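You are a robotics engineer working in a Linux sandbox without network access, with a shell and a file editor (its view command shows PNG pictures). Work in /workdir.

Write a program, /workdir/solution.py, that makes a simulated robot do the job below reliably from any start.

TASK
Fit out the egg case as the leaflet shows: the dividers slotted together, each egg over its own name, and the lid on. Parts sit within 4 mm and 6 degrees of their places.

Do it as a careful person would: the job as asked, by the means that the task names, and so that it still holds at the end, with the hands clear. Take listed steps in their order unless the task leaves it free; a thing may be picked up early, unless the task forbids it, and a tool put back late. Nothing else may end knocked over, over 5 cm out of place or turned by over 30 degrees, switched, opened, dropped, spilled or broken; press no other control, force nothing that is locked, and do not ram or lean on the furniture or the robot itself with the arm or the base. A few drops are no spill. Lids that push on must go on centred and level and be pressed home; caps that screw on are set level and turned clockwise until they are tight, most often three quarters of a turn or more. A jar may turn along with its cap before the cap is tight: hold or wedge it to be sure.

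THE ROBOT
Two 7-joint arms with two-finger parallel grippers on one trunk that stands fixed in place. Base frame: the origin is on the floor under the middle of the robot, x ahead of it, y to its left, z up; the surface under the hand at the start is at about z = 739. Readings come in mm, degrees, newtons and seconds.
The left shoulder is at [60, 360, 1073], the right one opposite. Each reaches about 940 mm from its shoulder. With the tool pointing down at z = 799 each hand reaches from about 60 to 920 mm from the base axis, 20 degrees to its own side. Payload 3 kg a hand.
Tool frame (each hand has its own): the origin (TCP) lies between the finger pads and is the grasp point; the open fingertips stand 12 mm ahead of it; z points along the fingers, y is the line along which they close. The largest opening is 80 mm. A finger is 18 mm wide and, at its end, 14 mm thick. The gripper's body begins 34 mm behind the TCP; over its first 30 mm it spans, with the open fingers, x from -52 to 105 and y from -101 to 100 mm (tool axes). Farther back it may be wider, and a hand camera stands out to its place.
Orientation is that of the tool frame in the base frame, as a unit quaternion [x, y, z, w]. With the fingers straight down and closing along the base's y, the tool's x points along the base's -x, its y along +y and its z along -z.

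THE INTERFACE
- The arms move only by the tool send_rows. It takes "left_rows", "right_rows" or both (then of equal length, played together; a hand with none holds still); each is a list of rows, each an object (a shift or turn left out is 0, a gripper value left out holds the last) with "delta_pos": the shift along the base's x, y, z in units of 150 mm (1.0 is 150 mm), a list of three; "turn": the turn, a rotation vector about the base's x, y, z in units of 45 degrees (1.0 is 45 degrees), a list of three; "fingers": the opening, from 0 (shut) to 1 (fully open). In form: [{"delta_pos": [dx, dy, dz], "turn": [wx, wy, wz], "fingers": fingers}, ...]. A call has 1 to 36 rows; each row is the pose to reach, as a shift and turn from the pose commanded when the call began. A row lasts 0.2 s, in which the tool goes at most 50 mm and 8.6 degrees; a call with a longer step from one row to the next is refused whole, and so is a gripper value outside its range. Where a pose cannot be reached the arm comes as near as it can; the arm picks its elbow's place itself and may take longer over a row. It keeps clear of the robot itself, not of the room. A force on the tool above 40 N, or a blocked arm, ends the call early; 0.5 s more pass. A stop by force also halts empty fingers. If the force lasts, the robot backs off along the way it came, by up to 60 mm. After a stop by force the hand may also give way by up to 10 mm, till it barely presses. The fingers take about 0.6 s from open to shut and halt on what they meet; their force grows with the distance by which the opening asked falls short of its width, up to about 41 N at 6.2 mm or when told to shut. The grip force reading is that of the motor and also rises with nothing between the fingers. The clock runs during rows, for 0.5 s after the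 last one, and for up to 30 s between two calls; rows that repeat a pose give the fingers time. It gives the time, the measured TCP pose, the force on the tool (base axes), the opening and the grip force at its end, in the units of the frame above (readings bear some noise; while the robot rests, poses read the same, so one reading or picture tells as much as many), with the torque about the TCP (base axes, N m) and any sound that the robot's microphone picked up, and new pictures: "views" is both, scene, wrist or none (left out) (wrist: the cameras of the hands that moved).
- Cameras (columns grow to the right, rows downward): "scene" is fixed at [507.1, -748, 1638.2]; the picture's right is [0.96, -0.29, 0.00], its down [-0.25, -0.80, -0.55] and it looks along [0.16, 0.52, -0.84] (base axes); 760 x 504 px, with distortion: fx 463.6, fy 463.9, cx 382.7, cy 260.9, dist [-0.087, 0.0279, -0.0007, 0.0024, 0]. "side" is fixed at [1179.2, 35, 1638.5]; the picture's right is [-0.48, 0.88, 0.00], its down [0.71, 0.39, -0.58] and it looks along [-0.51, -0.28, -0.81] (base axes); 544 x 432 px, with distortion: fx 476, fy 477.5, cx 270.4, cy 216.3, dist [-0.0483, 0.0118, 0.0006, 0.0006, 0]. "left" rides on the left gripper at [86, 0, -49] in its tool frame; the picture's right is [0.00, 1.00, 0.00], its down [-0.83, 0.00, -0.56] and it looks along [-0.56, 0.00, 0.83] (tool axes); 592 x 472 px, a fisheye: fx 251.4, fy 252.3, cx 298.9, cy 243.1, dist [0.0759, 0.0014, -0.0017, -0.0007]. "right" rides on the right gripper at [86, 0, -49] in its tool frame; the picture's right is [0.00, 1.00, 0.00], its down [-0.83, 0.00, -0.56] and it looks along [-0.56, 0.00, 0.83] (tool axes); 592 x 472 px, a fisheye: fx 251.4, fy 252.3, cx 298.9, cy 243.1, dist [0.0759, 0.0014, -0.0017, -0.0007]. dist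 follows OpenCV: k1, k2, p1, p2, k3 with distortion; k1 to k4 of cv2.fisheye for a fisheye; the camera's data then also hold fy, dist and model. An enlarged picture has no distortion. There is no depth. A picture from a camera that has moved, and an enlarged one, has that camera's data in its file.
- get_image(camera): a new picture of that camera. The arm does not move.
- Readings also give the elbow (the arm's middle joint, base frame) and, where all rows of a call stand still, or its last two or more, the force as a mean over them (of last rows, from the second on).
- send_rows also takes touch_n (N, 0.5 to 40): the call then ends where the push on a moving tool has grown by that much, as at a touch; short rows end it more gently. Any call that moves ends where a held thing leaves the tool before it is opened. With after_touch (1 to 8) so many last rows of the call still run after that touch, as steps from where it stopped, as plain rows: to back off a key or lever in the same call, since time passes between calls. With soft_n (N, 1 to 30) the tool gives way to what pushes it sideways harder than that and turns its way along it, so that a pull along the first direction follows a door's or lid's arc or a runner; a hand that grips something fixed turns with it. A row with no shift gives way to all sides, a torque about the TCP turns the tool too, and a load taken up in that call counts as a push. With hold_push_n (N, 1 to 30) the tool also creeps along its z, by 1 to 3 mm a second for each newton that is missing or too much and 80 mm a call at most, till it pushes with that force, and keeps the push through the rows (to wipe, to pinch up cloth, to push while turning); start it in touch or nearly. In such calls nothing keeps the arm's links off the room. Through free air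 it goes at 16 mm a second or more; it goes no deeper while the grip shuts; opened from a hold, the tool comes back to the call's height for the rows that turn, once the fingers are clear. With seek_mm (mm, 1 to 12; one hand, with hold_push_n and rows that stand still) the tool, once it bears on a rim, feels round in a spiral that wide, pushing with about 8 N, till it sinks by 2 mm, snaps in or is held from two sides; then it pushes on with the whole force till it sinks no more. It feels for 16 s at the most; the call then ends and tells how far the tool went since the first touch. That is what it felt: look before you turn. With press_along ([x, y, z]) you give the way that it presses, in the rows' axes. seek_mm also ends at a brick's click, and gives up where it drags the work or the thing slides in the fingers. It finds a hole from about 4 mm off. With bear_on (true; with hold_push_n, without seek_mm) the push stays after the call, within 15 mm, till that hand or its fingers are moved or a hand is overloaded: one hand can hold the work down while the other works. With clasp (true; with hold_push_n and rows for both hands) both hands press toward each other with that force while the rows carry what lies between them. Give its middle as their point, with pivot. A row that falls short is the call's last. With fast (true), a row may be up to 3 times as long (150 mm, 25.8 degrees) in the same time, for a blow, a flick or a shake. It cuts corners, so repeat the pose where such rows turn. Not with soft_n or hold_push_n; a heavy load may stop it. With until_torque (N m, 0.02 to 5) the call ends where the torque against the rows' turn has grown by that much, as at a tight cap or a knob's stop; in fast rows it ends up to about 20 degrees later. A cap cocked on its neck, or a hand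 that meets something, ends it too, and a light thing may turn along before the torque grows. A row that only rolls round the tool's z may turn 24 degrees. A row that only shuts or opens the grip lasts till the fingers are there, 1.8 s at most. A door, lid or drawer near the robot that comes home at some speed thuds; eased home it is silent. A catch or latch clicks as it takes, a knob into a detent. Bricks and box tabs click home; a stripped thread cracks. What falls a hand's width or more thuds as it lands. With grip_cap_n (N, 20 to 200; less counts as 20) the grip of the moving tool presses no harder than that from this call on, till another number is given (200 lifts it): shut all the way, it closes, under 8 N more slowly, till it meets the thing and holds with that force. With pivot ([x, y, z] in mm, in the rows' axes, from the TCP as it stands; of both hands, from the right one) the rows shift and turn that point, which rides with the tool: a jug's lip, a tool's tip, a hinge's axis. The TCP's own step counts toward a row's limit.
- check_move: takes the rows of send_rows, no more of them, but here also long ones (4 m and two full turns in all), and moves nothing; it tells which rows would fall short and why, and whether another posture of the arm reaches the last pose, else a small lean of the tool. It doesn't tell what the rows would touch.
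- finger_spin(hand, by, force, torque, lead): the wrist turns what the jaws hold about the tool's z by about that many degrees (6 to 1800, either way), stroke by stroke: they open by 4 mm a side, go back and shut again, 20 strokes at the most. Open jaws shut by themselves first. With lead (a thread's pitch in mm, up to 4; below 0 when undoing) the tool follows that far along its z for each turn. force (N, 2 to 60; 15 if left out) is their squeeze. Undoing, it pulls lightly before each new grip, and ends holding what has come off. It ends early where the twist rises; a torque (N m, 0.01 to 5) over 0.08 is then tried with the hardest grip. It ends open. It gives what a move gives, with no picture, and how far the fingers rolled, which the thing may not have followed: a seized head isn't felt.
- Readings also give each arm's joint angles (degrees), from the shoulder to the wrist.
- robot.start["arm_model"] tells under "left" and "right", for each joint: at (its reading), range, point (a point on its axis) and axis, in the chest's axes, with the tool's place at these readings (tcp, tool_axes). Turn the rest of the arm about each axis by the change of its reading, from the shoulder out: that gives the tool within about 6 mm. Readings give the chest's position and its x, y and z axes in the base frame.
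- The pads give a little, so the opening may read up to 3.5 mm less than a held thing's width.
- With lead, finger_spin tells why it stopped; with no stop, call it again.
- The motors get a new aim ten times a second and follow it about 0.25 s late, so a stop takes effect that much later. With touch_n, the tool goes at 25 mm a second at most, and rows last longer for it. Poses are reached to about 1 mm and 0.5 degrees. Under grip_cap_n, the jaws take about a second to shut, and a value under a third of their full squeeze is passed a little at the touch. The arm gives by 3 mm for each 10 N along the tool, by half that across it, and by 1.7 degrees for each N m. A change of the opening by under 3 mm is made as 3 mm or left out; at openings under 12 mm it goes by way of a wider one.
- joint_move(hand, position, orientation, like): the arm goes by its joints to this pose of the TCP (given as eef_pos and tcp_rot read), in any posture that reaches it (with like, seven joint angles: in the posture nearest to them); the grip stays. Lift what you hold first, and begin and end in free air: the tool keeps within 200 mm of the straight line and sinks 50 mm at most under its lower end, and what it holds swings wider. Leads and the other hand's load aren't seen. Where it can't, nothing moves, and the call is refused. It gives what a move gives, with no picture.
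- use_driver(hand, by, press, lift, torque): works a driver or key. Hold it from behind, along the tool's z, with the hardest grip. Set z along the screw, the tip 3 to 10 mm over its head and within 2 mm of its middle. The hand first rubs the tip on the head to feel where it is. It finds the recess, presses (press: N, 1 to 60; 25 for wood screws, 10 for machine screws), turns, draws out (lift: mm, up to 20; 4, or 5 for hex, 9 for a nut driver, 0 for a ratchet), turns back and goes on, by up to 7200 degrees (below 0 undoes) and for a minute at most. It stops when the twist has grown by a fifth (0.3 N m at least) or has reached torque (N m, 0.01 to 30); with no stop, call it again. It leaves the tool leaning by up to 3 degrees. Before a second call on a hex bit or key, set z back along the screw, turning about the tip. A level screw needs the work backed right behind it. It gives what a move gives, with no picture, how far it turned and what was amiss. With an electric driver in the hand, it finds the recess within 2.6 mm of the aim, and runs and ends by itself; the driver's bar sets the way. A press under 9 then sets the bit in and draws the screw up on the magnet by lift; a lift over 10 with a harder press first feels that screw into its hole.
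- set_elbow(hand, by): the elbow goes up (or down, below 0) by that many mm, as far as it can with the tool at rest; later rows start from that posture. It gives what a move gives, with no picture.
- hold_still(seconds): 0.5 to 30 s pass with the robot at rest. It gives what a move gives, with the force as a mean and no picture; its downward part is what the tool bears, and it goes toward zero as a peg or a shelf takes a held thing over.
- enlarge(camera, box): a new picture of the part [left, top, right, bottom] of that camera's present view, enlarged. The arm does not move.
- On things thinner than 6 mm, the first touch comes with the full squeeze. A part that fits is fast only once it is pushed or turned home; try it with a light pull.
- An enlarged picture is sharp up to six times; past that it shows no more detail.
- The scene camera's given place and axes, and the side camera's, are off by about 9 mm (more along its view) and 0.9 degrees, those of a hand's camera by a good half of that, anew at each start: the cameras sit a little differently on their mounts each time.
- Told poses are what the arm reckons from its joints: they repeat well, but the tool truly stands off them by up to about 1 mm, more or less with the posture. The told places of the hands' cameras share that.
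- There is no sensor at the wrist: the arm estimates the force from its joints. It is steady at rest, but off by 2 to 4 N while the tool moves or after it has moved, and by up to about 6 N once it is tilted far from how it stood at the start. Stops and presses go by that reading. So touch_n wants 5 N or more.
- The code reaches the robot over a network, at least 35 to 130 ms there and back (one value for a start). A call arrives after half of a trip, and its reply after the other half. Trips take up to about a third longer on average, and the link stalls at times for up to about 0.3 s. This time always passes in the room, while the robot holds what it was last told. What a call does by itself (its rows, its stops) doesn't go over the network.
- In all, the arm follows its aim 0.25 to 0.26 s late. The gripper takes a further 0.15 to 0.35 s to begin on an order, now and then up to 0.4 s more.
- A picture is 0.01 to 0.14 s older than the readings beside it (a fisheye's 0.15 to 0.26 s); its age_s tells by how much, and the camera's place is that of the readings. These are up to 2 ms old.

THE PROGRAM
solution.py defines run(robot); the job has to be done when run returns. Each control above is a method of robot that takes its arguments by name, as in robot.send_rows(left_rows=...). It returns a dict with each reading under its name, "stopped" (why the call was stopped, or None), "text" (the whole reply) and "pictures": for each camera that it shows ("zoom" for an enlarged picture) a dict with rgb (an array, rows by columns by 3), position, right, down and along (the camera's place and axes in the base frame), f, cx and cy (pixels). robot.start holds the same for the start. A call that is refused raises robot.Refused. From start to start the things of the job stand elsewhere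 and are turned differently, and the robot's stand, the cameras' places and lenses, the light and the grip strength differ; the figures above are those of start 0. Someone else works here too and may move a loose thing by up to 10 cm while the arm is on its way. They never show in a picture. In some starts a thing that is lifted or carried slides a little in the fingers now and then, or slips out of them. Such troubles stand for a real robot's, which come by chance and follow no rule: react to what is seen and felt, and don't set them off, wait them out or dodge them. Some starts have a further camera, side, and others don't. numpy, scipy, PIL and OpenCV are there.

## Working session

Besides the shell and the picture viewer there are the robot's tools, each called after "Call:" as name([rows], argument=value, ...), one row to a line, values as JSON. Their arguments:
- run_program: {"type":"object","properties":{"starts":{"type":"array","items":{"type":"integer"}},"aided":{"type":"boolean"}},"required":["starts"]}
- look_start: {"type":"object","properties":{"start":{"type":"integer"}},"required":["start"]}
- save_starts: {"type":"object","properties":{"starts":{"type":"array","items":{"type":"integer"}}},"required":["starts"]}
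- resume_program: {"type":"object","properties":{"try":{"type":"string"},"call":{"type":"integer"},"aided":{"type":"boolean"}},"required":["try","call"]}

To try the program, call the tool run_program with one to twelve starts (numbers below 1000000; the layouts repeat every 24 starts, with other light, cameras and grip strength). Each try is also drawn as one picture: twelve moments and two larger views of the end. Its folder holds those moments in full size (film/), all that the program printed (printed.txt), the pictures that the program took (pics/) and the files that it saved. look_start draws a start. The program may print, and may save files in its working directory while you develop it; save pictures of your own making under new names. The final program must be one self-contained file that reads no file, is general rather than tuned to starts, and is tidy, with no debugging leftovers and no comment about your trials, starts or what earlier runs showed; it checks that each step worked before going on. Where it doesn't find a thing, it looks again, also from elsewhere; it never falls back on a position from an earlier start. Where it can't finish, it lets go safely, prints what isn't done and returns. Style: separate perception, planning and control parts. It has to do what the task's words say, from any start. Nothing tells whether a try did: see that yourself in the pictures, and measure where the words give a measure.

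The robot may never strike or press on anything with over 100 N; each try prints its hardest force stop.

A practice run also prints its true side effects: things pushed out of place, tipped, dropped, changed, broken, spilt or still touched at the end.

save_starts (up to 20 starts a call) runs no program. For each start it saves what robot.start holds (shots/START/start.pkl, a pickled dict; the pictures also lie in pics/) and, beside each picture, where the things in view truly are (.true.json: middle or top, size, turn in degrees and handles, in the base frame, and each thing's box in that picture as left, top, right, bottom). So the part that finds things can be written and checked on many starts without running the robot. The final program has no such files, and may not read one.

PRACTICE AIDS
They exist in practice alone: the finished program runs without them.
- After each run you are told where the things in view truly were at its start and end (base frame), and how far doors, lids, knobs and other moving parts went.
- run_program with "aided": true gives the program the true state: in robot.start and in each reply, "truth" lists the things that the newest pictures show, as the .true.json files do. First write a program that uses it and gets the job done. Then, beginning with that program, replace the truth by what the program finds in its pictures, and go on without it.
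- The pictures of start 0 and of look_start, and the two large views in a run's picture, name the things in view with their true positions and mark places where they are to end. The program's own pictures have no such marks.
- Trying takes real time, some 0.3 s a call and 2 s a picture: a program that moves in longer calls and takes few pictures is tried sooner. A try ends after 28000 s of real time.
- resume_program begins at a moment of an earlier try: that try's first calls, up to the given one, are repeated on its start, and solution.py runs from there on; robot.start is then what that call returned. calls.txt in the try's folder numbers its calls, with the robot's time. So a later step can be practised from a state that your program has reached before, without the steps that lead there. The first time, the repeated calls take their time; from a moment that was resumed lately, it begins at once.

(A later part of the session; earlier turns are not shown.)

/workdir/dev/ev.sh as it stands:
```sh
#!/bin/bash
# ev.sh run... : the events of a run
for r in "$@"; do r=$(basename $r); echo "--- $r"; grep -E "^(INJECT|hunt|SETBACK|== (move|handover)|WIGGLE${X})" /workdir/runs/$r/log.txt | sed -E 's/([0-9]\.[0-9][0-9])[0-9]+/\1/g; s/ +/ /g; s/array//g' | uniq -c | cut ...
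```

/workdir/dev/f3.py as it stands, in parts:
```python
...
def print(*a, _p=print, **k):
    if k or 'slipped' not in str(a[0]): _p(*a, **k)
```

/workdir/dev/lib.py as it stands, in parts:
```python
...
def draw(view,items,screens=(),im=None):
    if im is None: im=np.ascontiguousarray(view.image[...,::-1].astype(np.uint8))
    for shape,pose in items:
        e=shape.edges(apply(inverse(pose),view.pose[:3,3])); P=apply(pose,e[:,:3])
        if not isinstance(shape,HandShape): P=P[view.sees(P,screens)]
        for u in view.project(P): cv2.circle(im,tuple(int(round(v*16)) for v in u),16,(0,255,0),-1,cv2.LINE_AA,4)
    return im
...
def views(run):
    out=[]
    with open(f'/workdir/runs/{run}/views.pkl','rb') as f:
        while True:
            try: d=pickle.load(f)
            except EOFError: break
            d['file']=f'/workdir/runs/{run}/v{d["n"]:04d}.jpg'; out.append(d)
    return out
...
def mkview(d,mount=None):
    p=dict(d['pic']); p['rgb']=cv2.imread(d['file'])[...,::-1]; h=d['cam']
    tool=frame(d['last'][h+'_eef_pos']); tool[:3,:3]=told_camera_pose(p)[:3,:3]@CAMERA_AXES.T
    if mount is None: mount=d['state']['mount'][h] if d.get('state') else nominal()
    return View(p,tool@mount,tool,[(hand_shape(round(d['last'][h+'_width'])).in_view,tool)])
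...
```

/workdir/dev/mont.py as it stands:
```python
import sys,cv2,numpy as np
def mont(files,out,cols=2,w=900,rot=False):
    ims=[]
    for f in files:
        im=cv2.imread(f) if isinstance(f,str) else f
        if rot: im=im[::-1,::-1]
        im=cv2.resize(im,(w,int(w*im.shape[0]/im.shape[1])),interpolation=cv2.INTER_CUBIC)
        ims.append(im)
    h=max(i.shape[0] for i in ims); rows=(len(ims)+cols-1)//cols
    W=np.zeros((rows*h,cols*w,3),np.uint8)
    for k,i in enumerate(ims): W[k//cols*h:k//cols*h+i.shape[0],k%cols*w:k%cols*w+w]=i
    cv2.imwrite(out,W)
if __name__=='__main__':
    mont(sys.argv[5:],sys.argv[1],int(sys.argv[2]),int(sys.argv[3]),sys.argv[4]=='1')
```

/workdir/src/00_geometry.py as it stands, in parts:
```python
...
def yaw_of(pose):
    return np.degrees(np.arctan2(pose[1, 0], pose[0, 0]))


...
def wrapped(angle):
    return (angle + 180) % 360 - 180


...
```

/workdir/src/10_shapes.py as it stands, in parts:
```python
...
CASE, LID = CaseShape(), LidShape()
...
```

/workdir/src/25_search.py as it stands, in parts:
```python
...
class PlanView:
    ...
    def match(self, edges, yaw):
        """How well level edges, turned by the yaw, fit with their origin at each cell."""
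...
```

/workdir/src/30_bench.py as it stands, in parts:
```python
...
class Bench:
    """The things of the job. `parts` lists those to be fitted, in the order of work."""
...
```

Call:
run_program(starts=[104,105,106,107,108,109,110,111,112,113], aided=true)

```text
start 104: the program ran to its end; ended at 545 s after 315 calls; force stops 0; side effects: none; picture: runs/023_start104/film.png
truly, at the start (base frame, mm): egg case middle [733.0, 149.0, 762.0], turned -81.0 degrees; long divider middle [743.0, -105.0, 754.0], turned -78.0 degrees; short divider middle [625.0, -129.0, 754.0], turned -78.0 degrees; short divider middle [664.0, -121.0, 754.0], turned -78.0 degrees; short divider middle [704.0, -113.0, 754.0], turned -78.0 degrees; boxed thrush egg middle [592.0, 209.0, 750.0], turned -61.0 degrees; boxed dove egg middle [853.0, 271.0, 751.0], turned -86.0 degrees; boxed plover egg middle [551.0, 405.0, 754.0], turned -32.0 degrees; boxed rook egg middle [656.0, 336.0, 754.0], turned -90.0 degrees; boxed kestrel egg middle [739.0, 379.0, 753.0], turned -30.0 degrees; boxed grebe egg middle [541.0, 279.0, 753.0], turned -49.0 degrees; boxed nightjar egg middle [754.0, 552.0, 751.0], turned -86.0 degrees; boxed starling egg middle [495.0, 499.0, 751.0], turned -86.0 degrees; glazed lid middle [866.0, -80.0, 751.0], turned -74.0 degrees; divider rack middle [684.0, -117.0, 743.0], turned -78.0 degrees
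truly, at the end (base frame, mm): egg case middle [735.0, 138.0, 762.0], turned -81.0 degrees; long divider middle [735.0, 138.0, 754.0], turned -81.0 degrees; short divider middle [743.0, 86.0, 754.0], turned 9.0 degrees; short divider middle [727.0, 189.0, 754.0], turned 9.0 degrees; short divider middle [735.0, 137.0, 754.0], turned 9.0 degrees; boxed thrush egg middle [748.0, 220.0, 758.0], turned -83.0 degrees; boxed dove egg middle [757.0, 168.0, 759.0], turned -81.0 degrees; boxed plover egg middle [765.0, 116.0, 762.0], turned -81.0 degrees; boxed rook egg middle [770.0, 65.0, 762.0], turned -85.0 degrees; boxed kestrel egg middle [698.0, 212.0, 761.0], turned -82.0 degrees; boxed grebe egg middle [705.0, 158.0, 761.0], turned -82.0 degrees; boxed nightjar egg middle [714.0, 107.0, 759.0], turned -82.0 degrees; boxed starling egg middle [721.0, 57.0, 759.0], turned -82.0 degrees; glazed lid middle [735.0, 138.0, 800.0], turned -81.0 degrees
Setback: the long divider does not sit at its place.
The egg case is fitted out.

start 105: the program ran to its end; ended at 468 s after 273 calls; force stops 0; side effects: none; picture: runs/023_start105/film.png
truly, at the start (base frame, mm): egg case middle [782.0, 140.0, 775.0], turned -66.0 degrees; long divider middle [765.0, -128.0, 767.0], turned -86.0 degrees; short divider middle [646.0, -137.0, 767.0], turned -86.0 degrees; short divider middle [685.0, -134.0, 767.0], turned -86.0 degrees; short divider middle [725.0, -131.0, 767.0], turned -86.0 degrees; boxed thrush egg middle [683.0, 333.0, 763.0], turned -44.0 degrees; boxed dove egg middle [760.0, 311.0, 764.0], turned -69.0 degrees; boxed plover egg middle [535.0, 400.0, 768.0], turned -55.0 degrees; boxed rook egg middle [717.0, 465.0, 767.0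], turned -57.0 degrees; boxed kestrel egg middle [767.0, 381.0, 767.0], turned -58.0 degrees; boxed grebe egg middle [606.0, 224.0, 766.0], turned -53.0 degrees; boxed nightjar egg middle [729.0, 542.0, 765.0], turned -36.0 degrees; boxed starling egg middle [507.0, 463.0, 764.0], turned -67.0 degrees; glazed lid middle [913.0, -109.0, 765.0], turned -62.0 degrees; divider rack middle [705.0, -133.0, 756.0], turned -86.0 degrees
truly, at the end (base frame, mm): egg case middle [686.0, 107.0, 775.0], turned -57.0 degrees; long divider middle [687.0, 107.0, 767.0], turned -57.0 degrees; short divider middle [715.0, 63.0, 767.0], turned -148.0 degrees; short divider middle [659.0, 150.0, 767.0], turned -147.0 degrees; short divider middle [686.0, 107.0, 767.0], turned -147.0 degrees; boxed thrush egg middle [666.0, 188.0, 771.0], turned -59.0 degrees; boxed dove egg middle [694.0, 144.0, 772.0], turned -57.0 degrees; boxed plover egg middle [722.0, 99.0, 776.0], turned -58.0 degrees; boxed rook egg middle [750.0, 56.0, 775.0], turned -59.0 degrees; boxed kestrel egg middle [623.0, 160.0, 775.0], turned -58.0 degrees; boxed grebe egg middle [652.0, 115.0, 774.0], turned -58.0 degrees; boxed nightjar egg middle [679.0, 71.0, 773.0], turned -58.0 degrees; boxed starling egg middle [706.0, 27.0, 772.0], turned -57.0 degrees; glazed lid middle [686.0, 107.0, 813.0], turned -57.0 degrees
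The egg case is fitted out.

start 106: the program ran to its end; ended at 467 s after 287 calls; force stops 0; side effects: none; picture: runs/023_start106/film.png
truly, at the start (base frame, mm): egg case middle [779.0, 54.0, 765.0], turned -79.0 degrees; long divider middle [747.0, -188.0, 757.0], turned -85.0 degrees; short divider middle [628.0, -199.0, 757.0], turned -85.0 degrees; short divider middle [668.0, -195.0, 757.0], turned -85.0 degrees; short divider middle [708.0, -192.0, 757.0], turned -85.0 degrees; boxed thrush egg middle [726.0, 240.0, 752.0], turned -91.0 degrees; boxed dove egg middle [876.0, 202.0, 754.0], turned -77.0 degrees; boxed plover egg middle [606.0, 338.0, 757.0], turned -66.0 degrees; boxed rook egg middle [728.0, 342.0, 756.0], turned -93.0 degrees; boxed kestrel egg middle [807.0, 362.0, 756.0], turned -97.0 degrees; boxed grebe egg middle [588.0, 156.0, 755.0], turned -81.0 degrees; boxed nightjar egg middle [724.0, 441.0, 754.0], turned -90.0 degrees; boxed starling egg middle [601.0, 427.0, 753.0], turned -70.0 degrees; glazed lid middle [884.0, -227.0, 754.0], turned -73.0 degrees; divider rack middle [688.0, -193.0, 745.0], turned -85.0 degrees
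truly, at the end (base frame, mm): egg case middle [680.0, 45.0, 765.0], turned -104.0 degrees; long divider middle [681.0, 45.0, 757.0], turned -104.0 degrees; short divider middle [668.0, -5.0, 757.0], turned 166.0 degrees; short divider middle [693.0, 96.0, 757.0], turned -14.0 degrees; short divider middle [680.0, 45.0, 757.0], turned -15.0 degrees; boxed thrush egg middle [725.0, 114.0, 760.0], turned -104.0 degrees; boxed dove egg middle [712.0, 65.0, 762.0], turned -105.0 degrees; boxed plover egg middle [699.0, 14.0, 765.0], turned -104.0 degrees; boxed rook egg middle [685.0, -36.0, 764.0], turned -106.0 degrees; boxed kestrel egg middle [675.0, 127.0, 764.0], turned -104.0 degrees; boxed grebe egg middle [661.0, 78.0, 763.0], turned -105.0 degrees; boxed nightjar egg middle [648.0, 26.0, 762.0], turned -105.0 degrees; boxed starling egg middle [636.0, -24.0, 761.0], turned -105.0 degrees; glazed lid middle [680.0, 45.0, 803.0], turned -105.0 degrees; divider rack middle [687.0, -193.0, 745.0], turned -85.0 degrees
Setback: the case was not as it had been.
The egg case is fitted out.

start 107: the program ran to its end; ended at 451 s after 259 calls; force stops 0; side effects: none; picture: runs/023_start107/film.png
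truly, at the start (base frame, mm): egg case middle [756.0, 132.0, 767.0], turned -70.0 degrees; long divider middle [791.0, -160.0, 759.0], turned -69.0 degrees; short divider middle [679.0, -204.0, 759.0], turned -69.0 degrees; short divider middle [716.0, -189.0, 759.0], turned -69.0 degrees; short divider middle [754.0, -174.0, 759.0], turned -69.0 degrees; boxed thrush egg middle [717.0, 342.0, 754.0], turned -59.0 degrees; boxed dove egg middle [791.0, 323.0, 756.0], turned -67.0 degrees; boxed plover egg middle [634.0, 389.0, 759.0], turned -68.0 degrees; boxed rook egg middle [778.0, 403.0, 758.0], turned -82.0 degrees; boxed kestrel egg middle [836.0, 453.0, 758.0], turned -39.0 degrees; boxed grebe egg middle [593.0, 200.0, 758.0], turned -89.0 degrees; boxed nightjar egg middle [570.0, 375.0, 756.0], turned -79.0 degrees; boxed starling egg middle [591.0, 515.0, 755.0], turned -99.0 degrees; glazed lid middle [899.0, -124.0, 756.0], turned -81.0 degrees; divider rack middle [735.0, -182.0, 747.0], turned -69.0 degrees
truly, at the end (base frame, mm): egg case middle [647.0, 41.0, 767.0], turned -79.0 degrees; long divider middle [647.0, 41.0, 759.0], turned -79.0 degrees; short divider middle [657.0, -11.0, 759.0], turned -169.0 degrees; short divider middle [637.0, 92.0, 759.0], turned -169.0 degrees; short divider middle [647.0, 41.0, 759.0], turned -169.0 degrees; boxed thrush egg middle [657.0, 123.0, 762.0], turned -81.0 degrees; boxed dove egg middle [667.0, 71.0, 764.0], turned -79.0 degrees; boxed plover egg middle [676.0, 20.0, 767.0], turned -79.0 degrees; boxed rook egg middle [686.0, -30.0, 766.0], turned -81.0 degrees; boxed kestrel egg middle [606.0, 113.0, 766.0], turned -80.0 degrees; boxed grebe egg middle [616.0, 61.0, 766.0], turned -79.0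 degrees; boxed nightjar egg middle [626.0, 9.0, 764.0], turned -79.0 degrees; boxed starling egg middle [635.0, -40.0, 763.0], turned -80.0 degrees; glazed lid middle [647.0, 41.0, 805.0], turned -79.0 degrees
The egg case is fitted out.

start 108: the program ran to its end; ended at 492 s after 272 calls; force stops 0; side effects: none; picture: runs/023_start108/film.png
truly, at the start (base frame, mm): egg case middle [786.0, 136.0, 777.0], turned -112.0 degrees; long divider middle [794.0, -143.0, 769.0], turned -77.0 degrees; short divider middle [677.0, -170.0, 769.0], turned -77.0 degrees; short divider middle [716.0, -161.0, 769.0], turned -77.0 degrees; short divider middle [755.0, -152.0, 769.0], turned -77.0 degrees; boxed thrush egg middle [706.0, 307.0, 764.0], turned -63.0 degrees; boxed dove egg middle [809.0, 323.0, 766.0], turned -68.0 degrees; boxed plover egg middle [580.0, 381.0, 769.0], turned -91.0 degrees; boxed rook egg middle [655.0, 380.0, 768.0], turned -98.0 degrees; boxed kestrel egg middle [740.0, 399.0, 768.0], turned -91.0 degrees; boxed grebe egg middle [594.0, 312.0, 768.0], turned -52.0 degrees; boxed nightjar egg middle [667.0, 492.0, 766.0], turned -57.0 degrees; boxed starling egg middle [510.0, 473.0, 766.0], turned -65.0 degrees; glazed lid middle [917.0, -133.0, 766.0], turned -91.0 degrees; divider rack middle [736.0, -156.0, 757.0], turned -77.0 degrees
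truly, at the end (base frame, mm): egg case middle [654.0, 82.0, 777.0], turned -85.0 degrees; long divider middle [654.0, 83.0, 769.0], turned -85.0 degrees; short divider middle [659.0, 31.0, 769.0], turned -175.0 degrees; short divider middle [649.0, 134.0, 769.0], turned -175.0 degrees; short divider middle [654.0, 82.0, 769.0], turned -175.0 degrees; boxed thrush egg middle [672.0, 164.0, 772.0], turned -87.0 degrees; boxed dove egg middle [678.0, 111.0, 774.0], turned -85.0 degrees; boxed plover egg middle [682.0, 58.0, 777.0], turned -85.0 degrees; boxed rook egg middle [686.0, 7.0, 776.0], turned -87.0 degrees; boxed kestrel egg middle [621.0, 158.0, 776.0], turned -85.0 degrees; boxed grebe egg middle [626.0, 105.0, 776.0], turned -86.0 degrees; boxed nightjar egg middle [631.0, 54.0, 774.0], turned -85.0 degrees; boxed starling egg middle [635.0, 4.0, 774.0], turned -85.0 degrees; glazed lid middle [654.0, 82.0, 815.0], turned -85.0 degrees
The egg case is fitted out.

start 109: the program ran to its end; ended at 462 s after 260 calls; force stops 0; side effects: none; picture: runs/023_start109/film.png
truly, at the start (base frame, mm): egg case middle [729.0, 8.0, 777.0], turned -50.0 degrees; long divider middle [778.0, -317.0, 769.0], turned -93.0 degrees; short divider middle [658.0, -310.0, 769.0], turned -93.0 degrees; short divider middle [698.0, -312.0, 769.0], turned -93.0 degrees; short divider middle [738.0, -314.0, 769.0], turned -93.0 degrees; boxed thrush egg middle [728.0, 205.0, 765.0], turned -80.0 degrees; boxed dove egg middle [800.0, 219.0, 766.0], turned -75.0 degrees; boxed plover egg middle [660.0, 282.0, 770.0], turned -83.0 degrees; boxed rook egg middle [719.0, 300.0, 769.0], turned -89.0 degrees; boxed kestrel egg middle [779.0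, 316.0, 768.0], turned -82.0 degrees; boxed grebe egg middle [601.0, 205.0, 768.0], turned -109.0 degrees; boxed nightjar egg middle [720.0, 373.0, 767.0], turned -79.0 degrees; boxed starling egg middle [582.0, 343.0, 766.0], turned -122.0 degrees; glazed lid middle [894.0, -262.0, 766.0], turned -82.0 degrees; divider rack middle [718.0, -313.0, 758.0], turned -93.0 degrees
truly, at the end (base frame, mm): egg case middle [647.0, 32.0, 777.0], turned -77.0 degrees; long divider middle [647.0, 33.0, 769.0], turned -77.0 degrees; short divider middle [659.0, -18.0, 769.0], turned -167.0 degrees; short divider middle [636.0, 83.0, 769.0], turned -167.0 degrees; short divider middle [647.0, 32.0, 769.0], turned -167.0 degrees; boxed thrush egg middle [654.0, 115.0, 773.0], turned -79.0 degrees; boxed dove egg middle [667.0, 64.0, 774.0], turned -77.0 degrees; boxed plover egg middle [678.0, 13.0, 778.0], turned -77.0 degrees; boxed rook egg middle [689.0, -37.0, 777.0], turned -78.0 degrees; boxed kestrel egg middle [604.0, 104.0, 776.0], turned -79.0 degrees; boxed grebe egg middle [615.0, 51.0, 776.0], turned -77.0 degrees; boxed nightjar egg middle [628.0, 1.0, 775.0], turned -78.0 degrees; boxed starling egg middle [640.0, -49.0, 774.0], turned -77.0 degrees; glazed lid middle [647.0, 32.0, 815.0], turned -77.0 degrees; divider rack middle [718.0, -313.0, 758.0], turned -93.0 degrees
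The egg case is fitted out.

start 110: the program ran to its end; ended at 441 s after 261 calls; force stops 0; side effects: none; picture: runs/023_start110/film.png
truly, at the start (base frame, mm): egg case middle [714.0, 117.0, 770.0], turned -93.0 degrees; long divider middle [767.0, -166.0, 762.0], turned -81.0 degrees; short divider middle [648.0, -184.0, 762.0], turned -81.0 degrees; short divider middle [688.0, -178.0, 762.0], turned -81.0 degrees; short divider middle [727.0, -172.0, 762.0], turned -81.0 degrees; boxed thrush egg middle [694.0, 290.0, 758.0], turned -66.0 degrees; boxed dove egg middle [849.0, 296.0, 759.0], turned -76.0 degrees; boxed plover egg middle [557.0, 352.0, 762.0], turned -47.0 degrees; boxed rook egg middle [779.0, 298.0, 762.0], turned -75.0 degrees; boxed kestrel egg middle [757.0, 357.0, 761.0], turned -70.0 degrees; boxed grebe egg middle [651.0, 364.0, 761.0], turned -43.0 degrees; boxed nightjar egg middle [734.0, 477.0, 759.0], turned -37.0 degrees; boxed starling egg middle [591.0, 468.0, 759.0], turned -96.0 degrees; glazed lid middle [876.0, -175.0, 759.0], turned -74.0 degrees; divider rack middle [708.0, -175.0, 750.0], turned -81.0 degrees
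truly, at the end (base frame, mm): egg case middle [642.0, 74.0, 770.0], turned -84.0 degrees; long divider middle [642.0, 74.0, 762.0], turned -84.0 degrees; short divider middle [647.0, 22.0, 762.0], turned -174.0 degrees; short divider middle [636.0, 126.0, 762.0], turned -174.0 degrees; short divider middle [642.0, 74.0, 762.0], turned -174.0 degrees; boxed thrush egg middle [658.0, 155.0, 766.0], turned -86.0 degrees; boxed dove egg middle [665.0, 104.0, 767.0], turned -84.0 degrees; boxed plover egg middle [671.0, 51.0, 770.0], turned -84.0 degrees; boxed rook egg middle [676.0, 0.0, 770.0], turned -85.0 degrees; boxed kestrel egg middle [607.0, 150.0, 769.0], turned -85.0 degrees; boxed grebe egg middle [613.0, 97.0, 769.0], turned -85.0 degrees; boxed nightjar egg middle [618.0, 45.0, 767.0], turned -84.0 degrees; boxed starling egg middle [624.0, -6.0, 767.0], turned -87.0 degrees; glazed lid middle [641.0, 74.0, 808.0], turned -84.0 degrees
The egg case is fitted out.

start 111: the program ran to its end; ended at 549 s after 304 calls; force stops 0; side effects: none; picture: runs/023_start111/film.png
truly, at the start (base frame, mm): egg case middle [783.0, -57.0, 774.0], turned -78.0 degrees; long divider middle [698.0, -384.0, 766.0], turned -90.0 degrees; short divider middle [578.0, -385.0, 766.0], turned -90.0 degrees; short divider middle [618.0, -384.0, 766.0], turned -90.0 degrees; short divider middle [658.0, -384.0, 766.0], turned -90.0 degrees; boxed thrush egg middle [754.0, 125.0, 761.0], turned -66.0 degrees; boxed dove egg middle [826.0, 111.0, 763.0], turned -82.0 degrees; boxed plover egg middle [642.0, 228.0, 766.0], turned -94.0 degrees; boxed rook egg middle [819.0, 224.0, 765.0], turned -97.0 degrees; boxed kestrel egg middle [906.0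, 110.0, 765.0], turned -48.0 degrees; boxed grebe egg middle [681.0, 123.0, 765.0], turned -102.0 degrees; boxed nightjar egg middle [811.0, 327.0, 763.0], turned -60.0 degrees; boxed starling egg middle [662.0, 315.0, 762.0], turned -96.0 degrees; glazed lid middle [883.0, -368.0, 763.0], turned -76.0 degrees; divider rack middle [638.0, -384.0, 754.0], turned -90.0 degrees
truly, at the end (base frame, mm): egg case middle [643.0, -54.0, 774.0], turned -95.0 degrees; long divider middle [643.0, -54.0, 766.0], turned -96.0 degrees; short divider middle [638.0, -106.0, 766.0], turned 174.0 degrees; short divider middle [648.0, -3.0, 766.0], turned 175.0 degrees; short divider middle [643.0, -54.0, 766.0], turned 174.0 degrees; boxed thrush egg middle [675.0, 23.0, 769.0], turned -99.0 degrees; boxed dove egg middle [671.0, -30.0, 771.0], turned -96.0 degrees; boxed plover egg middle [666.0, -83.0, 774.0], turned -96.0 degrees; boxed rook egg middle [661.0, -134.0, 773.0], turned -96.0 degrees; boxed kestrel egg middle [624.0, 27.0, 773.0], turned -96.0 degrees; boxed grebe egg middle [618.0, -26.0, 773.0], turned -95.0 degrees; boxed nightjar egg middle [614.0, -78.0, 771.0], turned -96.0 degrees; boxed starling egg middle [609.0, -128.0, 770.0], turned -96.0 degrees; glazed lid middle [642.0, -54.0, 812.0], turned -96.0 degrees; divider rack middle [638.0, -384.0, 754.0], turned -90.0 degrees
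Setback: the lid was not as it had been.
The egg case is fitted out.

start 112: the program ran to its end; ended at 584 s after 341 calls; force stops 0; side effects: eg grebe is still touched; picture: runs/023_start112/film.png
truly, at the start (base frame, mm): egg case middle [798.0, -168.0, 771.0], turned -119.0 degrees; long divider middle [670.0, -498.0, 763.0], turned -119.0 degrees; short divider middle [565.0, -440.0, 763.0], turned -119.0 degrees; short divider middle [600.0, -459.0, 763.0], turned -119.0 degrees; short divider middle [635.0, -478.0, 763.0], turned -119.0 degrees; boxed thrush egg middle [657.0, -16.0, 759.0], turned -62.0 degrees; boxed dove egg middle [860.0, 27.0, 760.0], turned -123.0 degrees; boxed plover egg middle [665.0, 157.0, 764.0], turned -69.0 degrees; boxed rook egg middle [777.0, 63.0, 763.0], turned -71.0 degrees; boxed kestrel egg middle [860.0, 143.0, 763.0], turned -63.0 degrees; boxed grebe egg middle [643.0, 59.0, 762.0], turned -99.0 degrees; boxed nightjar egg middle [835.0, 252.0, 761.0], turned -82.0 degrees; boxed starling egg middle [714.0, 252.0, 760.0], turned -75.0 degrees; glazed lid middle [836.0, -478.0, 760.0], turned -115.0 degrees; divider rack middle [618.0, -469.0, 752.0], turned -119.0 degrees
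truly, at the end (base frame, mm): egg case middle [694.0, -140.0, 771.0], turned -146.0 degrees; long divider middle [694.0, -140.0, 763.0], turned -146.0 degrees; short divider middle [652.0, -169.0, 763.0], turned -56.0 degrees; short divider middle [737.0, -111.0, 763.0], turned -56.0 degrees; short divider middle [695.0, -140.0, 763.0], turned -56.0 degrees; boxed thrush egg middle [773.0, -118.0, 767.0], turned -144.0 degrees; boxed dove egg middle [731.0, -147.0, 768.0], turned -146.0 degrees; boxed plover egg middle [688.0, -177.0, 772.0], turned -146.0 degrees; boxed rook egg middle [643.0, -204.0, 771.0], turned -146.0 degrees; boxed kestrel egg middle [860.0, 143.0, 763.0], turned -63.0 degrees; boxed grebe egg middle [702.0, -103.0, 831.0], turned -146.0 degrees; boxed nightjar egg middle [659.0, -133.0, 769.0], turned -146.0 degrees; boxed starling egg middle [714.0, 252.0, 760.0], turned -75.0 degrees; glazed lid middle [836.0, -478.0, 760.0], turned -115.0 degrees; egg case leaflet middle [1032.0, -111.0, 876.0], turned -95.0 degrees; divider rack middle [618.0, -469.0, 752.0], turned -119.0 degrees
Setback: the grebe egg has shifted in the fingers.
Setback: the grebe egg has shifted in the fingers.
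Setback: the grebe egg has shifted in the fingers.
Setback: the grebe egg has shifted in the fingers.
Setback: the grebe egg has shifted in the fingers.
Setback: the grebe egg has shifted in the fingers.
aborted

start 113: the program ran to its end; ended at 473 s after 264 calls; force stops 0; side effects: none; picture: runs/023_start113/film.png
truly, at the start (base frame, mm): egg case middle [791.0, 88.0, 762.0], turned -101.0 degrees; long divider middle [760.0, -196.0, 754.0], turned -81.0 degrees; short divider middle [642.0, -214.0, 754.0], turned -81.0 degrees; short divider middle [681.0, -208.0, 754.0], turned -81.0 degrees; short divider middle [721.0, -202.0, 754.0], turned -81.0 degrees; boxed thrush egg middle [637.0, 181.0, 750.0], turned -89.0 degrees; boxed dove egg middle [774.0, 286.0, 751.0], turned -69.0 degrees; boxed plover egg middle [554.0, 320.0, 755.0], turned -70.0 degrees; boxed rook egg middle [620.0, 360.0, 754.0], turned -82.0 degrees; boxed kestrel egg middle [876.0, 293.0, 754.0], turned -50.0 degrees; boxed grebe egg middle [614.0, 243.0, 753.0], turned -93.0 degrees; boxed nightjar egg middle [732.0, 434.0, 752.0], turned -100.0 degrees; boxed starling egg middle [598.0, 428.0, 751.0], turned -100.0 degrees; glazed lid middle [908.0, -218.0, 752.0], turned -105.0 degrees
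truly, at the end (base frame, mm): egg case middle [657.0, 21.0, 762.0], turned -83.0 degrees; long divider middle [658.0, 22.0, 754.0], turned -83.0 degrees; short divider middle [664.0, -30.0, 754.0], turned -173.0 degrees; short divider middle [651.0, 74.0, 754.0], turned -173.0 degrees; short divider middle [657.0, 22.0, 754.0], turned -173.0 degrees; boxed thrush egg middle [672.0, 104.0, 758.0], turned -87.0 degrees; boxed dove egg middle [680.0, 51.0, 759.0], turned -83.0 degrees; boxed plover egg middle [686.0, -2.0, 763.0], turned -84.0 degrees; boxed rook egg middle [693.0, -53.0, 762.0], turned -84.0 degrees; boxed kestrel egg middle [622.0, 96.0, 762.0], turned -83.0 degrees; boxed grebe egg middle [628.0, 44.0, 761.0], turned -84.0 degrees; boxed nightjar egg middle [634.0, -8.0, 760.0], turned -84.0 degrees; boxed starling egg middle [641.0, -58.0, 759.0], turned -84.0 degrees; glazed lid middle [657.0, 22.0, 800.0], turned -83.0 degrees; divider rack middle [701.0, -205.0, 743.0], turned -81.0 degrees
The egg case is fitted out.
```

```bash
cd /workdir/dev && python3 score.py ../runs/023_*; grep -E "^(hold grebe|== move grebe)" ../runs/023_start112/log.txt | head -5 | cut -c1-200;  grep -B12 -m1 "^SETBACK" ../runs/023_start112/log.txt | cut -c1-170; echo; grep -B22 -m1 "^SETBACK" ../runs/023_start104/log.txt | cut -c1-170;  W=150 ./ev.sh 023_start104 | head -8
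```

```text
023_start104 OK  2.9mm(rook) 4deg(rook) wiggles 2 slides | long divider does not sit at its place 
023_start105 OK  2.4mm(kestre) 2deg(thrush) wiggles 3 slides | 
023_start106 OK  1.7mm(rook) 2deg(rook) wiggles 1 slides | case was not as it had been 
023_start107 OK  1.6mm(nightj) 2deg(thrush) wiggles 2 slides | 
023_start108 OK  2.3mm(thrush) 2deg(short ) wiggles 4 slides left(1,0,-15) | 
023_start109 OK  1.9mm(kestre) 2deg(thrush) wiggles 2 slides | 
023_start110 OK  1.8mm(thrush) 3deg(starli) wiggles 1 slides | 
023_start111 OK  1.9mm(starli) 4deg(thrush) wiggles 4 slides rook(-2,2,14) | lid was not as it had been 
023_start112 BAD 425.9mm(starli) 83deg(kestre) wiggles 0 slides | grebe egg has shifted in the fingers ; grebe egg has shifted in the fingers ; grebe egg has shifted in the fingers ; grebe egg has shifted in the fingers ; grebe egg has shifted in the fingers 
023_start113 OK  2.9mm(thrush) 4deg(thrush) wiggles 1 slides left(-0,2,2) rook(-1,2,11) kest(3,2,0) | 
== move grebe egg right True [  0.     0.    28.25  -0.    -0.   -90.  ] [-26.   -26.    16.55   0.     0.     0.  ] 36.0 0.0
hold grebe egg [-0.06 -0.06 -0.09  0.16  0.36 -0.13] 0.58 [ 1.35  0.12 -0.53  0.33 -3.27 -2.98] 0.58
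== move grebe egg right True [  0.     0.    28.25  -0.    -0.   -90.  ] [-26.   -26.    16.55   0.     0.     0.  ] 36.0 0.0
hold grebe egg [-0.05 -0.12  0.16 -0.34 -0.08 -0.47] 0.59 [ 1.4   0.08 -0.27 -0.   -3.76 -2.75] 0.59
== move grebe egg right True [  0.     0.    28.25  -0.    -0.   -90.  ] [-26.   -26.    16.55   0.     0.     0.  ] 36.0 0.0
#211 377.9 r 4  [643.3, 59.7, 797.7] F [0.3, 0.4, 0.5] w 44.4 q [11, 56, 32, 81, -34, 51, -117] 
   off [-0.06  0.7  -0.26] [-0.13 -0.22  0.17]
#212 379.9 r 7 {'touch_n': 6.0} [643.1, 59.0, 772.3] F [0.9, -1.5, 0.6] w 44.4 q [11, 59, 31, 80, -35, 50, -117] 
   off [-0.26  0.    0.34] [-0.13 -0.22  0.17]
grasp err [-0.26  0.    0.34] [-0.13 -0.22  0.17]
#213 381.6 r 1  [643.2, 58.8, 772.2] F [-0.5, -0.3, -0.1] w 34.8 q [11, 59, 31, 80, -35, 50, -117] 
#214 383.2 r 5  [643.6, 58.5, 787.6] F [0.1, 0.3, -1.4] w 34.8 q [11, 57, 32, 81, -34, 51, -118] 
   off [ 0.24 -0.5   0.64] [0.13 0.22 0.17]
#215 387.3 r 17  [700.5, -104.2, 839.3] F [0.7, 1.0, -0.6] w 34.8 q [0, 44, 25, 92, -23, 48, -88] 
   off [-0.21 -0.23 -0.12] [ 0.01 -0.06 -0.36]
#216 enlarge {'camera': 'right', 'box': [233, 256, 357, 387]}
hold grebe egg [-0.06 -0.06 -0.09  0.16  0.36 -0.13] 0.58 [ 1.35  0.12 -0.53  0.33 -3.27 -2.98] 0.58
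SETBACK the grebe egg has shifted in the fingers 

miss [ 0.11 -0.57  0.9 ] [-0.02  0.28  0.21]
#49 89.7 l 33  [721.5, 222.8, 805.4] F [1.7, -0.1, -0.3] w 3.4 q [0, 43, 12, 96, -12, 41, -62] 
   off [ 0.01 -0.34  0.3 ] [-0.04  0.23 -0.05]
#50 97.5 l 36 {'touch_n': 10} [721.9, 223.4, 776.4] F [2.3, 0.0, 0.2] w 3.4 q [1, 46, 11, 95, -13, 39, -61] 
   off [-0.59  0.32 -0.3 ] [-0.03  0.19  0.16]
#51 102.1 l 27 {'touch_n': 10} [721.5, 222.8, 766.1] F [0.8, 0.0, 0.5] w 4.1 q [1, 48, 11, 94, -14, 38, -61] stopped in row 20 (left hand): the force on the tool changed 
sunk True 2.0 [ 0.01 -0.34  0.  ] [ 0.06 -0.01 -0.21]
#52 103.6 l 8 {'touch_n': 12} [721.4, 222.8, 766.0] F [0.5, 0.3, 0.6] w 4.1 q [1, 48, 11, 94, -14, 38, -61] stopped in row 5 (left hand): the force on the tool changed by
#53 105.1 l 1  [721.4, 222.9, 766.0] F [0.8, 0.6, 0.4] w 11.1 q [1, 48, 11, 94, -14, 38, -61] 
#54 107.0 l 7  [721.7, 222.8, 810.4] F [0.1, 0.4, 1.2] w 11.1 q [0, 42, 12, 96, -13, 41, -62] 
   off [ 0.37  0.01 -0.6 ] [ 0. -0. -0.]
#55 enlarge {'camera': 'left', 'box': [122, 182, 488, 431]}
inspect case [ 7.74 -0.68  0.29  0.    0.    0.05] 0.48
#56 110.8 l 15  [761.2, 142.9, 924.3] F [0.7, -0.1, 0.3] w 79.9 q [15, 42, 2, 78, -2, 60, 0] 
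   off [ 0.13 -0.2   0.11] [-0.1   0.13 -0.18]
#57 get_image {'camera': 'left'}
#58 enlarge {'camera': 'left', 'box': [130, 35, 470, 282]}
inspect case [-1.3  -0.62  0.59  0.    0.    0.03] 0.42
#59 enlarge {'camera': 'left', 'box': [120, 32, 452, 289]}
inspect case [ 0.65 -2.28  0.65  0.    0.   -0.33] 0.85
#60 enlarge {'camera': 'left', 'box': [176, 103, 418, 228]}
refit long divider [-1.66  4.7  -0.7   0.19  0.01  0.75] 0.49
SETBACK the long divider does not sit at its place 
--- 023_start104
  1 == move long divider left True [-72. 0. 23. 0. -0. 0.] [0. 0. 8. 0. 0. 0.] 4.0 10.5
  1 SETBACK the long divider does not sit at its place 
  1 hunt long divider [734.51 134.47 757.17 -2.61 -2.89 -81.53] [734.42 135.21 769.15] 0.78 ('TRUE', [734.0, 136.0, 770.0], -82.0, 3)
  1 hunt long divider [734.52 134.2 757.73 -2.42 -2.83 -81.48] [734.41 134.91 769.7 ] 0.73 ('TRUE', [734.0, 136.0, 770.0], -82.0, 3)
  1 == move long divider left False [ 0. 0. 20. 0. -0. 0.] [734.52 134.2 757.73 -2.42 -2.83 -81.48] 4.0 0.0
  1 == move long divider left True [ 0. 0. 20. 0. -0. 0.] [0. 0. 8. 0. 0. 0.] 4.0 0.0
  1 == move middle short divider left True [-13.5 0. 20. 0. -0. 0. ] [ 0. 0. 8. 0. 0. 90.] 4.0 1.68
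```

```bash
cd /workdir/dev && grep -h "^hold" ../runs/02[03]_*/log.txt ../runs/016_*/log.txt | sed -E 's/hold ([a-z ]+) \[.*\] ([0-9.]+) \[.*\] ([0-9.]+)/\2 \3 \1/' | awk '{m=$1>$2?$1:$2; print m,$3}' | sort -n | head -40 | tr '\n' ';'; echo; grep -B22 -m1 "^#49 " ../runs/023_start104/log.txt | grep -v "  off" | cut -c1-170; cat > t36.py <<'E'
from lib import *
import subprocess
fs=[]
for a in sys.argv[1:]:
    run,n=a.split(':'); d={d['n']:d for d in views(run)}[int(n)]; v=mkview(d); st=d['state']; b=Bench(); by={t.name:t for t in b.things}
    items=[(CASE,st['things']['case'][0])]
    if d['cam'] in st['hold']: nm,h=st['hold'][d['cam']]; items=[(by[nm].shape,v.tool@h)]
    fs.append(f'/tmp/h{len(fs)}.png'); cv2.imwrite(fs[-1],draw(v,items))
subprocess.run(['python3','mont.py','../pics/a.png',str(min(3,len(fs))),'500','0',*fs])
E
python3 t36.py 023_start112:216 023_start104:48 023_start104:55
```

```text
0.58 grebe;0.59 grebe;0.59 grebe;0.59 grebe;0.59 grebe;0.60 grebe;0.62 grebe;0.62 grebe;0.64 grebe;0.64 nightjar;0.70 dove;0.70 plover;0.70 thrush;0.71 dove;0.71 plover;0.71 plover;0.71 starling;0.71 starling;0.71 starling;0.71 starling;0.72 dove;0.72 plover;0.72 plover;0.72 rook;0.72 rook;0.72 rook;0.72 starling;0.72 starling;0.72 starling;0.72 starling;0.72 starling;0.73 dove;0.73 dove;0.73 grebe;0.73 grebe;0.73 plover;0.73 plover;0.73 plover;0.73 plover;0.73 rook;
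== step at call 38
== move long divider left True [-72.   0.  23.   0.  -0.   0.] [0. 0. 8. 0. 0. 0.] 4.0 10.5
#39 68.0 r 10  [619.7, -559.9, 973.1] F [0.1, 0.6, -0.3] w 80.1 q [-2, 14, -17, 114, 5, 51, -23] 
#40 72.0 l 17  [728.8, -33.8, 804.8] F [0.2, 0.0, 0.0] w 12.1 q [22, 63, 12, 59, -13, 58, -42] 
#41 enlarge {'camera': 'left', 'box': [288, 206, 323, 428]}
inspect long divider [ 0.11  0.19 -1.09  0.    0.    0.32] 0.77
#42 73.5 l 4  [728.6, -34.8, 789.9] F [0.2, 0.3, -0.1] w 12.1 q [23, 65, 12, 58, -13, 57, -42] 
#43 75.6 l 7 {'touch_n': 6.0} [728.7, -34.7, 763.4] F [-0.1, -0.3, 0.9] w 12.1 q [23, 68, 12, 56, -13, 56, -42] stopped in row 7 (left hand): the force on the tool change
grasp err [-0.06 -0.03 -0.36] [-0.07 -0.09  0.08]
#44 76.8 l 1  [728.7, -34.7, 763.4] F [0.0, -0.2, 1.0] w 3.4 q [23, 68, 12, 56, -13, 56, -42] 
#45 78.3 l 5  [728.5, -34.6, 778.6] F [0.2, 0.6, 0.4] w 3.4 q [23, 66, 12, 57, -13, 57, -42] 
#46 82.2 l 16  [722.0, 219.9, 825.0] F [-0.2, -0.2, 0.3] w 3.4 q [0, 41, 12, 96, -12, 43, -61] 
#47 enlarge {'camera': 'left', 'box': [290, 265, 332, 466]}
hold long divider [-0.02  0.11 -0.73 -0.   -0.1  -0.08] 0.77 [ 1.16  0.02 -1.78 -0.    0.2  -0.09] 0.79
#48 enlarge {'camera': 'left', 'box': [143, 172, 468, 421]}
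inspect case [-0.52  0.29  0.34  0.    0.   -0.03] 0.76
miss [ 0.11 -0.57  0.9 ] [-0.02  0.28  0.21]
#49 89.7 l 33  [721.5, 222.8, 805.4] F [1.7, -0.1, -0.3] w 3.4 q [0, 43, 12, 96, -12, 41, -62] 
```

View /workdir/pics/a.png

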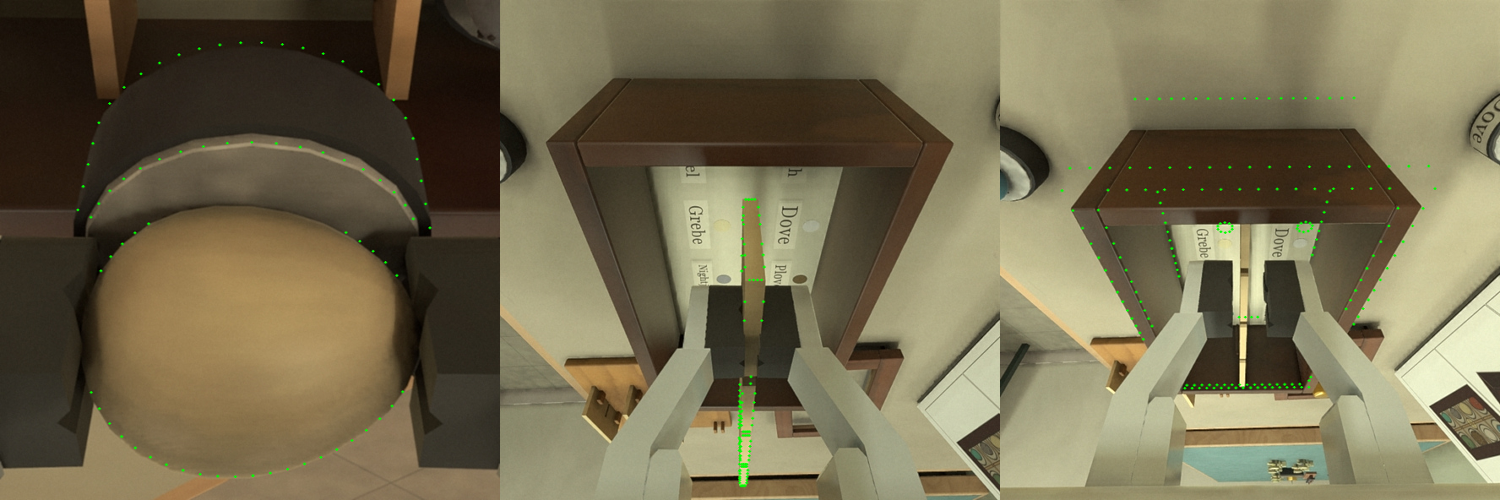

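```bash
cd /workdir/dev && cat > t37.py <<'E'
import re,sys,numpy as np,collections
np.set_printoptions(precision=1,suppress=True,linewidth=200)
R=collections.defaultdict(list)
for run in sys.argv[1:]:
    for l in open(run+'/log.txt'):
        if m:=re.match(r'== move (\w+) egg (\w+) True \[(.*?)\] \[(.*?)\] ([0-9.]+)',l): g=np.array(m[3].split(),float); key=(m[1][:6],m[2][0],tuple(int(v) for v in np.rint(g[2:])),round(float(m[5])))
        if m:=re.match(r'fall ([-0-9.]+)',l): fall=float(m[1])
        if m:=re.match(r'hold \w+ egg \[(.*?)\]',l): hold=np.array(m[1].split(),float)
        if m:=re.match(r'refit \w+ egg \[(.*?)\]',l): R[key].append(np.r_[fall,hold[5],np.array(m[1].split(),float)[[0,1,5]]])
for k in sorted(R):
    a=np.array(R[k])
    if len(a)>1 or abs(a[:,4]).max()>2: print(*k,len(a),'mean',a.mean(0),'sd',a.std(0)[2:],'max',np.hypot(a[:,2],a[:,3]).max().round(1),abs(a[:,4]).max())
E
python3 t37.py ../runs/023_* ../runs/020_* ../runs/016_* ../runs/014_*
```

```text
dove l (29, 0, 0, 90) 31 6 mean [ 9.9 -0.  -0.   0.3 -0.4] sd [0.3 0.7 0.5] max 1.3 1.36
dove l (29, 24, 24, -88) 31 2 mean [ 9.9  0.2 -0.3 -0.4  0.3] sd [0.2 0.  0.4] max 0.6 0.67
dove l (30, 12, -12, 89) 31 3 mean [10.3 -0.1  0.1 -0.  -0.6] sd [0.3 0.1 0.3] max 0.5 0.89
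grebe l (28, 0, 0, 90) 36 11 mean [10.5 -0.3  0.2 -0.3 -1.2] sd [0.3 0.4 0.4] max 0.9 1.96
kestre l (29, 0, 0, 0) 27 1 mean [33.6 -0.5 -1.2  0.4 -2. ] sd [0. 0. 0.] max 1.2 2.04
kestre l (30, 12, -12, 89) 37 2 mean [32.5  0.9 -0.3 -0.2 -1.1] sd [0.9 0.  0.6] max 1.2 1.65
kestre l (31, -6, 0, 0) 27 6 mean [29.3  0.1 -0.7  0.9 -0.7] sd [0.3 0.9 0.2] max 2.7 1.07
kestre l (32, -6, -15, 1) 27 2 mean [28.2  0.1  0.2 -0.5 -0.5] sd [0.1 0.2 0.2] max 0.7 0.66
nightj l (29, 0, 0, 90) 32 11 mean [ 9.4 -0.3  0.2 -0.3 -1.5] sd [0.3 0.3 0.4] max 0.9 2.06
nightj l (30, 12, -12, 89) 32 2 mean [10.2 -0.2 -0.6  0.2 -0.2] sd [0.5 0.2 0.2] max 1.1 0.4
plover l (30, 0, 0, 90) 40 12 mean [ 9.2 -0.   0.1 -0.3 -0.7] sd [0.3 0.4 0.3] max 1.1 1.3
plover r (30, 12, 12, -89) 40 2 mean [10.7 -0.9  0.2  0.5 -0.2] sd [0.2 0.  0.1] max 0.7 0.25
rook l (33, 12, 0, 0) 28 14 mean [23.9 -0.2 -0.5 -0.9 -1.4] sd [0.5 0.7 0.7] max 2.6 3.3
starli l (28, 0, 0, 0) 22 12 mean [34.1  0.2 -0.2  0.1 -0.9] sd [0.6 0.3 1. ] max 1.2 2.85
thrush l (28, 0, 0, 0) 20 11 mean [33.8 -0.7 -0.5 -0.3 -1.6] sd [0.5 0.4 1.1] max 1.8 3.34
thrush r (28, 0, 0, 180) 20 2 mean [33.8  0.6  0.2 -0.1  1.4] sd [0.2 0.3 0.1] max 0.6 1.49
```

```bash
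cd /workdir/dev && cat > t38.py <<'E'
from lib import *
import re
R=collections.defaultdict(list)
for run in sys.argv[1:]:
    run=run.split('/')[-1]; vs=views(run); pre={}; est0={}
    for i,d in enumerate(vs):
        T={t['name']:t for t in d['truth']}; st=d['state']
        if d['cam'] in st['hold'] and 'egg' in (n:=st['hold'][d['cam']][0]) and 'boxed '+n in T:
            v=mkview(d) ; t=T['boxed '+n]
            pre[n]=(d['cam'][0],t['yaw']-T['egg case']['yaw'],wrapped(t['yaw']-yaw_of(v.tool@st['hold'][d['cam']][1])),T['egg case']['yaw']-yaw_of(st['things']['case'][0]))
    for n,(h,a,b,c) in pre.items():
        if 'boxed '+n in T: R[n[:6],h].append((a,b,c,T['boxed '+n]['yaw']-T['egg case']['yaw']))
for k in sorted(R): a=np.array(R[k]); print(k,len(a),a.mean(0),a.std(0))
E
python3 t38.py ../runs/023_* ../runs/020_*; grep -A32 -m1 "== move thrush" ../runs/023_start113/log.txt | cut -c1-150
```

```text
('dove e', 'l') 12 [-0.17 -0.37 -0.04 -0.08] [0.9  0.42 0.31 0.64]
('dove e', 'r') 2 [ 0.5  -0.27 -0.35  0.  ] [0.5  0.2  0.14 0.  ]
('grebe ', 'l') 12 [-0.08 -0.45 -0.09 -0.58] [0.49 0.41 0.33 0.49]
('grebe ', 'r') 2 [ 0.5   0.   -0.25  0.  ] [0.5  0.19 0.13 0.  ]
('kestre', 'l') 13 [-0.85 -0.79 -0.03 -0.62] [1.1  0.61 0.33 0.74]
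('nightj', 'l') 14 [-0.14 -0.46 -0.05 -0.5 ] [0.52 0.37 0.32 0.5 ]
('plover', 'l') 12 [-0.17 -0.25 -0.1  -0.25] [0.37 0.36 0.31 0.43]
('plover', 'r') 2 [ 0.5  -0.5  -0.34  0.  ] [0.5  0.2  0.21 0.  ]
('rook e', 'l') 14 [-0.57 -0.88 -0.09 -1.64] [0.49 0.41 0.32 0.89]
('starli', 'l') 13 [-0.92 -0.78 -0.13 -0.77] [0.73 0.56 0.35 0.89]
('thrush', 'l') 12 [-1.17 -1.98 -0.11 -2.  ] [0.99 1.01 0.32 1.08]
('thrush', 'r') 2 [ 1.    1.13 -0.32  2.  ] [0.   0.09 0.17 0.  ]
== move thrush egg left True [-0.    0.   28.19  0.   -0.    0.  ] [-78.    26.    40.61   0.     0.     0.  ] 19.98 4.5
#146 279.9 l 19  [636.8, 181.0, 802.0] F [0.6, 0.7, -0.2] w 27.7 q [0, 35, 17, 114, -18, 33, -59] 
   off [ 0.28  0.36 -0.04] [0.16 0.   0.06]
#147 enlarge {'camera': 'left', 'box': [258, 211, 362, 314]}
inspect thrush egg [-0.75 -0.12  0.39  0.    0.    0.15] 0.82
#148 281.5 l 4  [636.5, 181.3, 788.5] F [1.2, -0.7, 0.7] w 27.7 q [0, 36, 17, 113, -19, 32, -58] 
   off [ 0.11 -0.08  0.07] [ 0.16  0.   -0.09]
#149 283.5 l 7 {'touch_n': 6.0} [636.6, 181.5, 762.7] F [0.0, -0.2, 0.2] w 27.7 q [0, 40, 15, 112, -20, 30, -57] 
   off [0.21 0.12 0.27] [ 0.16  0.   -0.09]
grasp err [0.21 0.12 0.27] [ 0.16  0.   -0.09]
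#150 284.9 l 1  [635.9, 181.4, 762.7] F [0.0, -0.5, 0.0] w 18.5 q [0, 40, 16, 112, -20, 29, -58] 
#151 286.6 l 5  [636.2, 182.1, 777.9] F [-1.3, -0.3, -0.4] w 18.5 q [0, 38, 16, 113, -19, 31, -58] 
   off [-0.19  0.72  0.47] [-0.32 -0.   -0.25]
#152 289.6 l 12  [673.4, 101.1, 830.1] F [0.6, -0.9, -0.5] w 18.5 q [6, 40, 18, 100, -16, 42, -49] 
   off [ 0.09 -0.48 -0.15] [ 0.02 -0.31  0.2 ]
#153 enlarge {'camera': 'left', 'box': [248, 262, 381, 390]}
hold thrush egg [-0.84  0.06  0.51 -0.47 -0.44 -1.77] 0.73 [ 0.16  0.07  0.49 -0.77 -4.56 -2.63] 0.78
#154 enlarge {'camera': 'left', 'box': [112, 169, 405, 419]}
inspect case [-0.27  0.01  0.15  0.    0.    0.01] 0.81
#155 291.5 l 4  [673.1, 101.9, 830.6] F [-0.4, -0.6, -0.5] w 18.5 q [8, 40, 16, 96, -19, 47, -50] 
   off [-0.13  0.25 -0.34] [ 0.04 -0.05 -0.02]
#156 enlarge {'camera': 'left', 'box': [250, 263, 381, 390]}
hold thrush egg [-0.09  0.    0.09 -0.49 -0.38 -1.08] 0.78 [-0.08 -0.01  0.08 -0.51 -0.4  -1.03] 0.79
#157 enlarge {'camera': 'left', 'box': [122, 178, 400, 434]}
inspect case [0.06 0.06 0.42 0.   0.   0.01] 0.77
miss [-0.17  0.22 -0.71] [-0.27 -0.62  0.94]
fall 34.01469465318654
#158 293.4 l 4  [673.5, 102.2, 828.5] F [0.1, -0.1, -0.6] w 18.5 q [8, 41, 17, 96, -19, 48, -51] 
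   off [0.23 0.52 0.19] [-0.32  0.04 -0.01]
#159 295.3 l 6 {'touch_n': 6.0} [673.6, 101.5, 805.1] F [0.3, -0.2, -0.2] w 18.5 q [9, 43, 16, 95, -20, 46, -50] 
   off [ 0.33 -0.18 -0.22] [-0.32  0.04 -0.01]
release err [ 0.33 -0.18 -0.22] [-0.32  0.04 -0.01]
#160 296.5 l 1  [673.7, 101.5, 805.2] F [0.3, -0.2, -0.3] w 22.4 q [9, 44, 16, 95, -20, 47, -50] 
```

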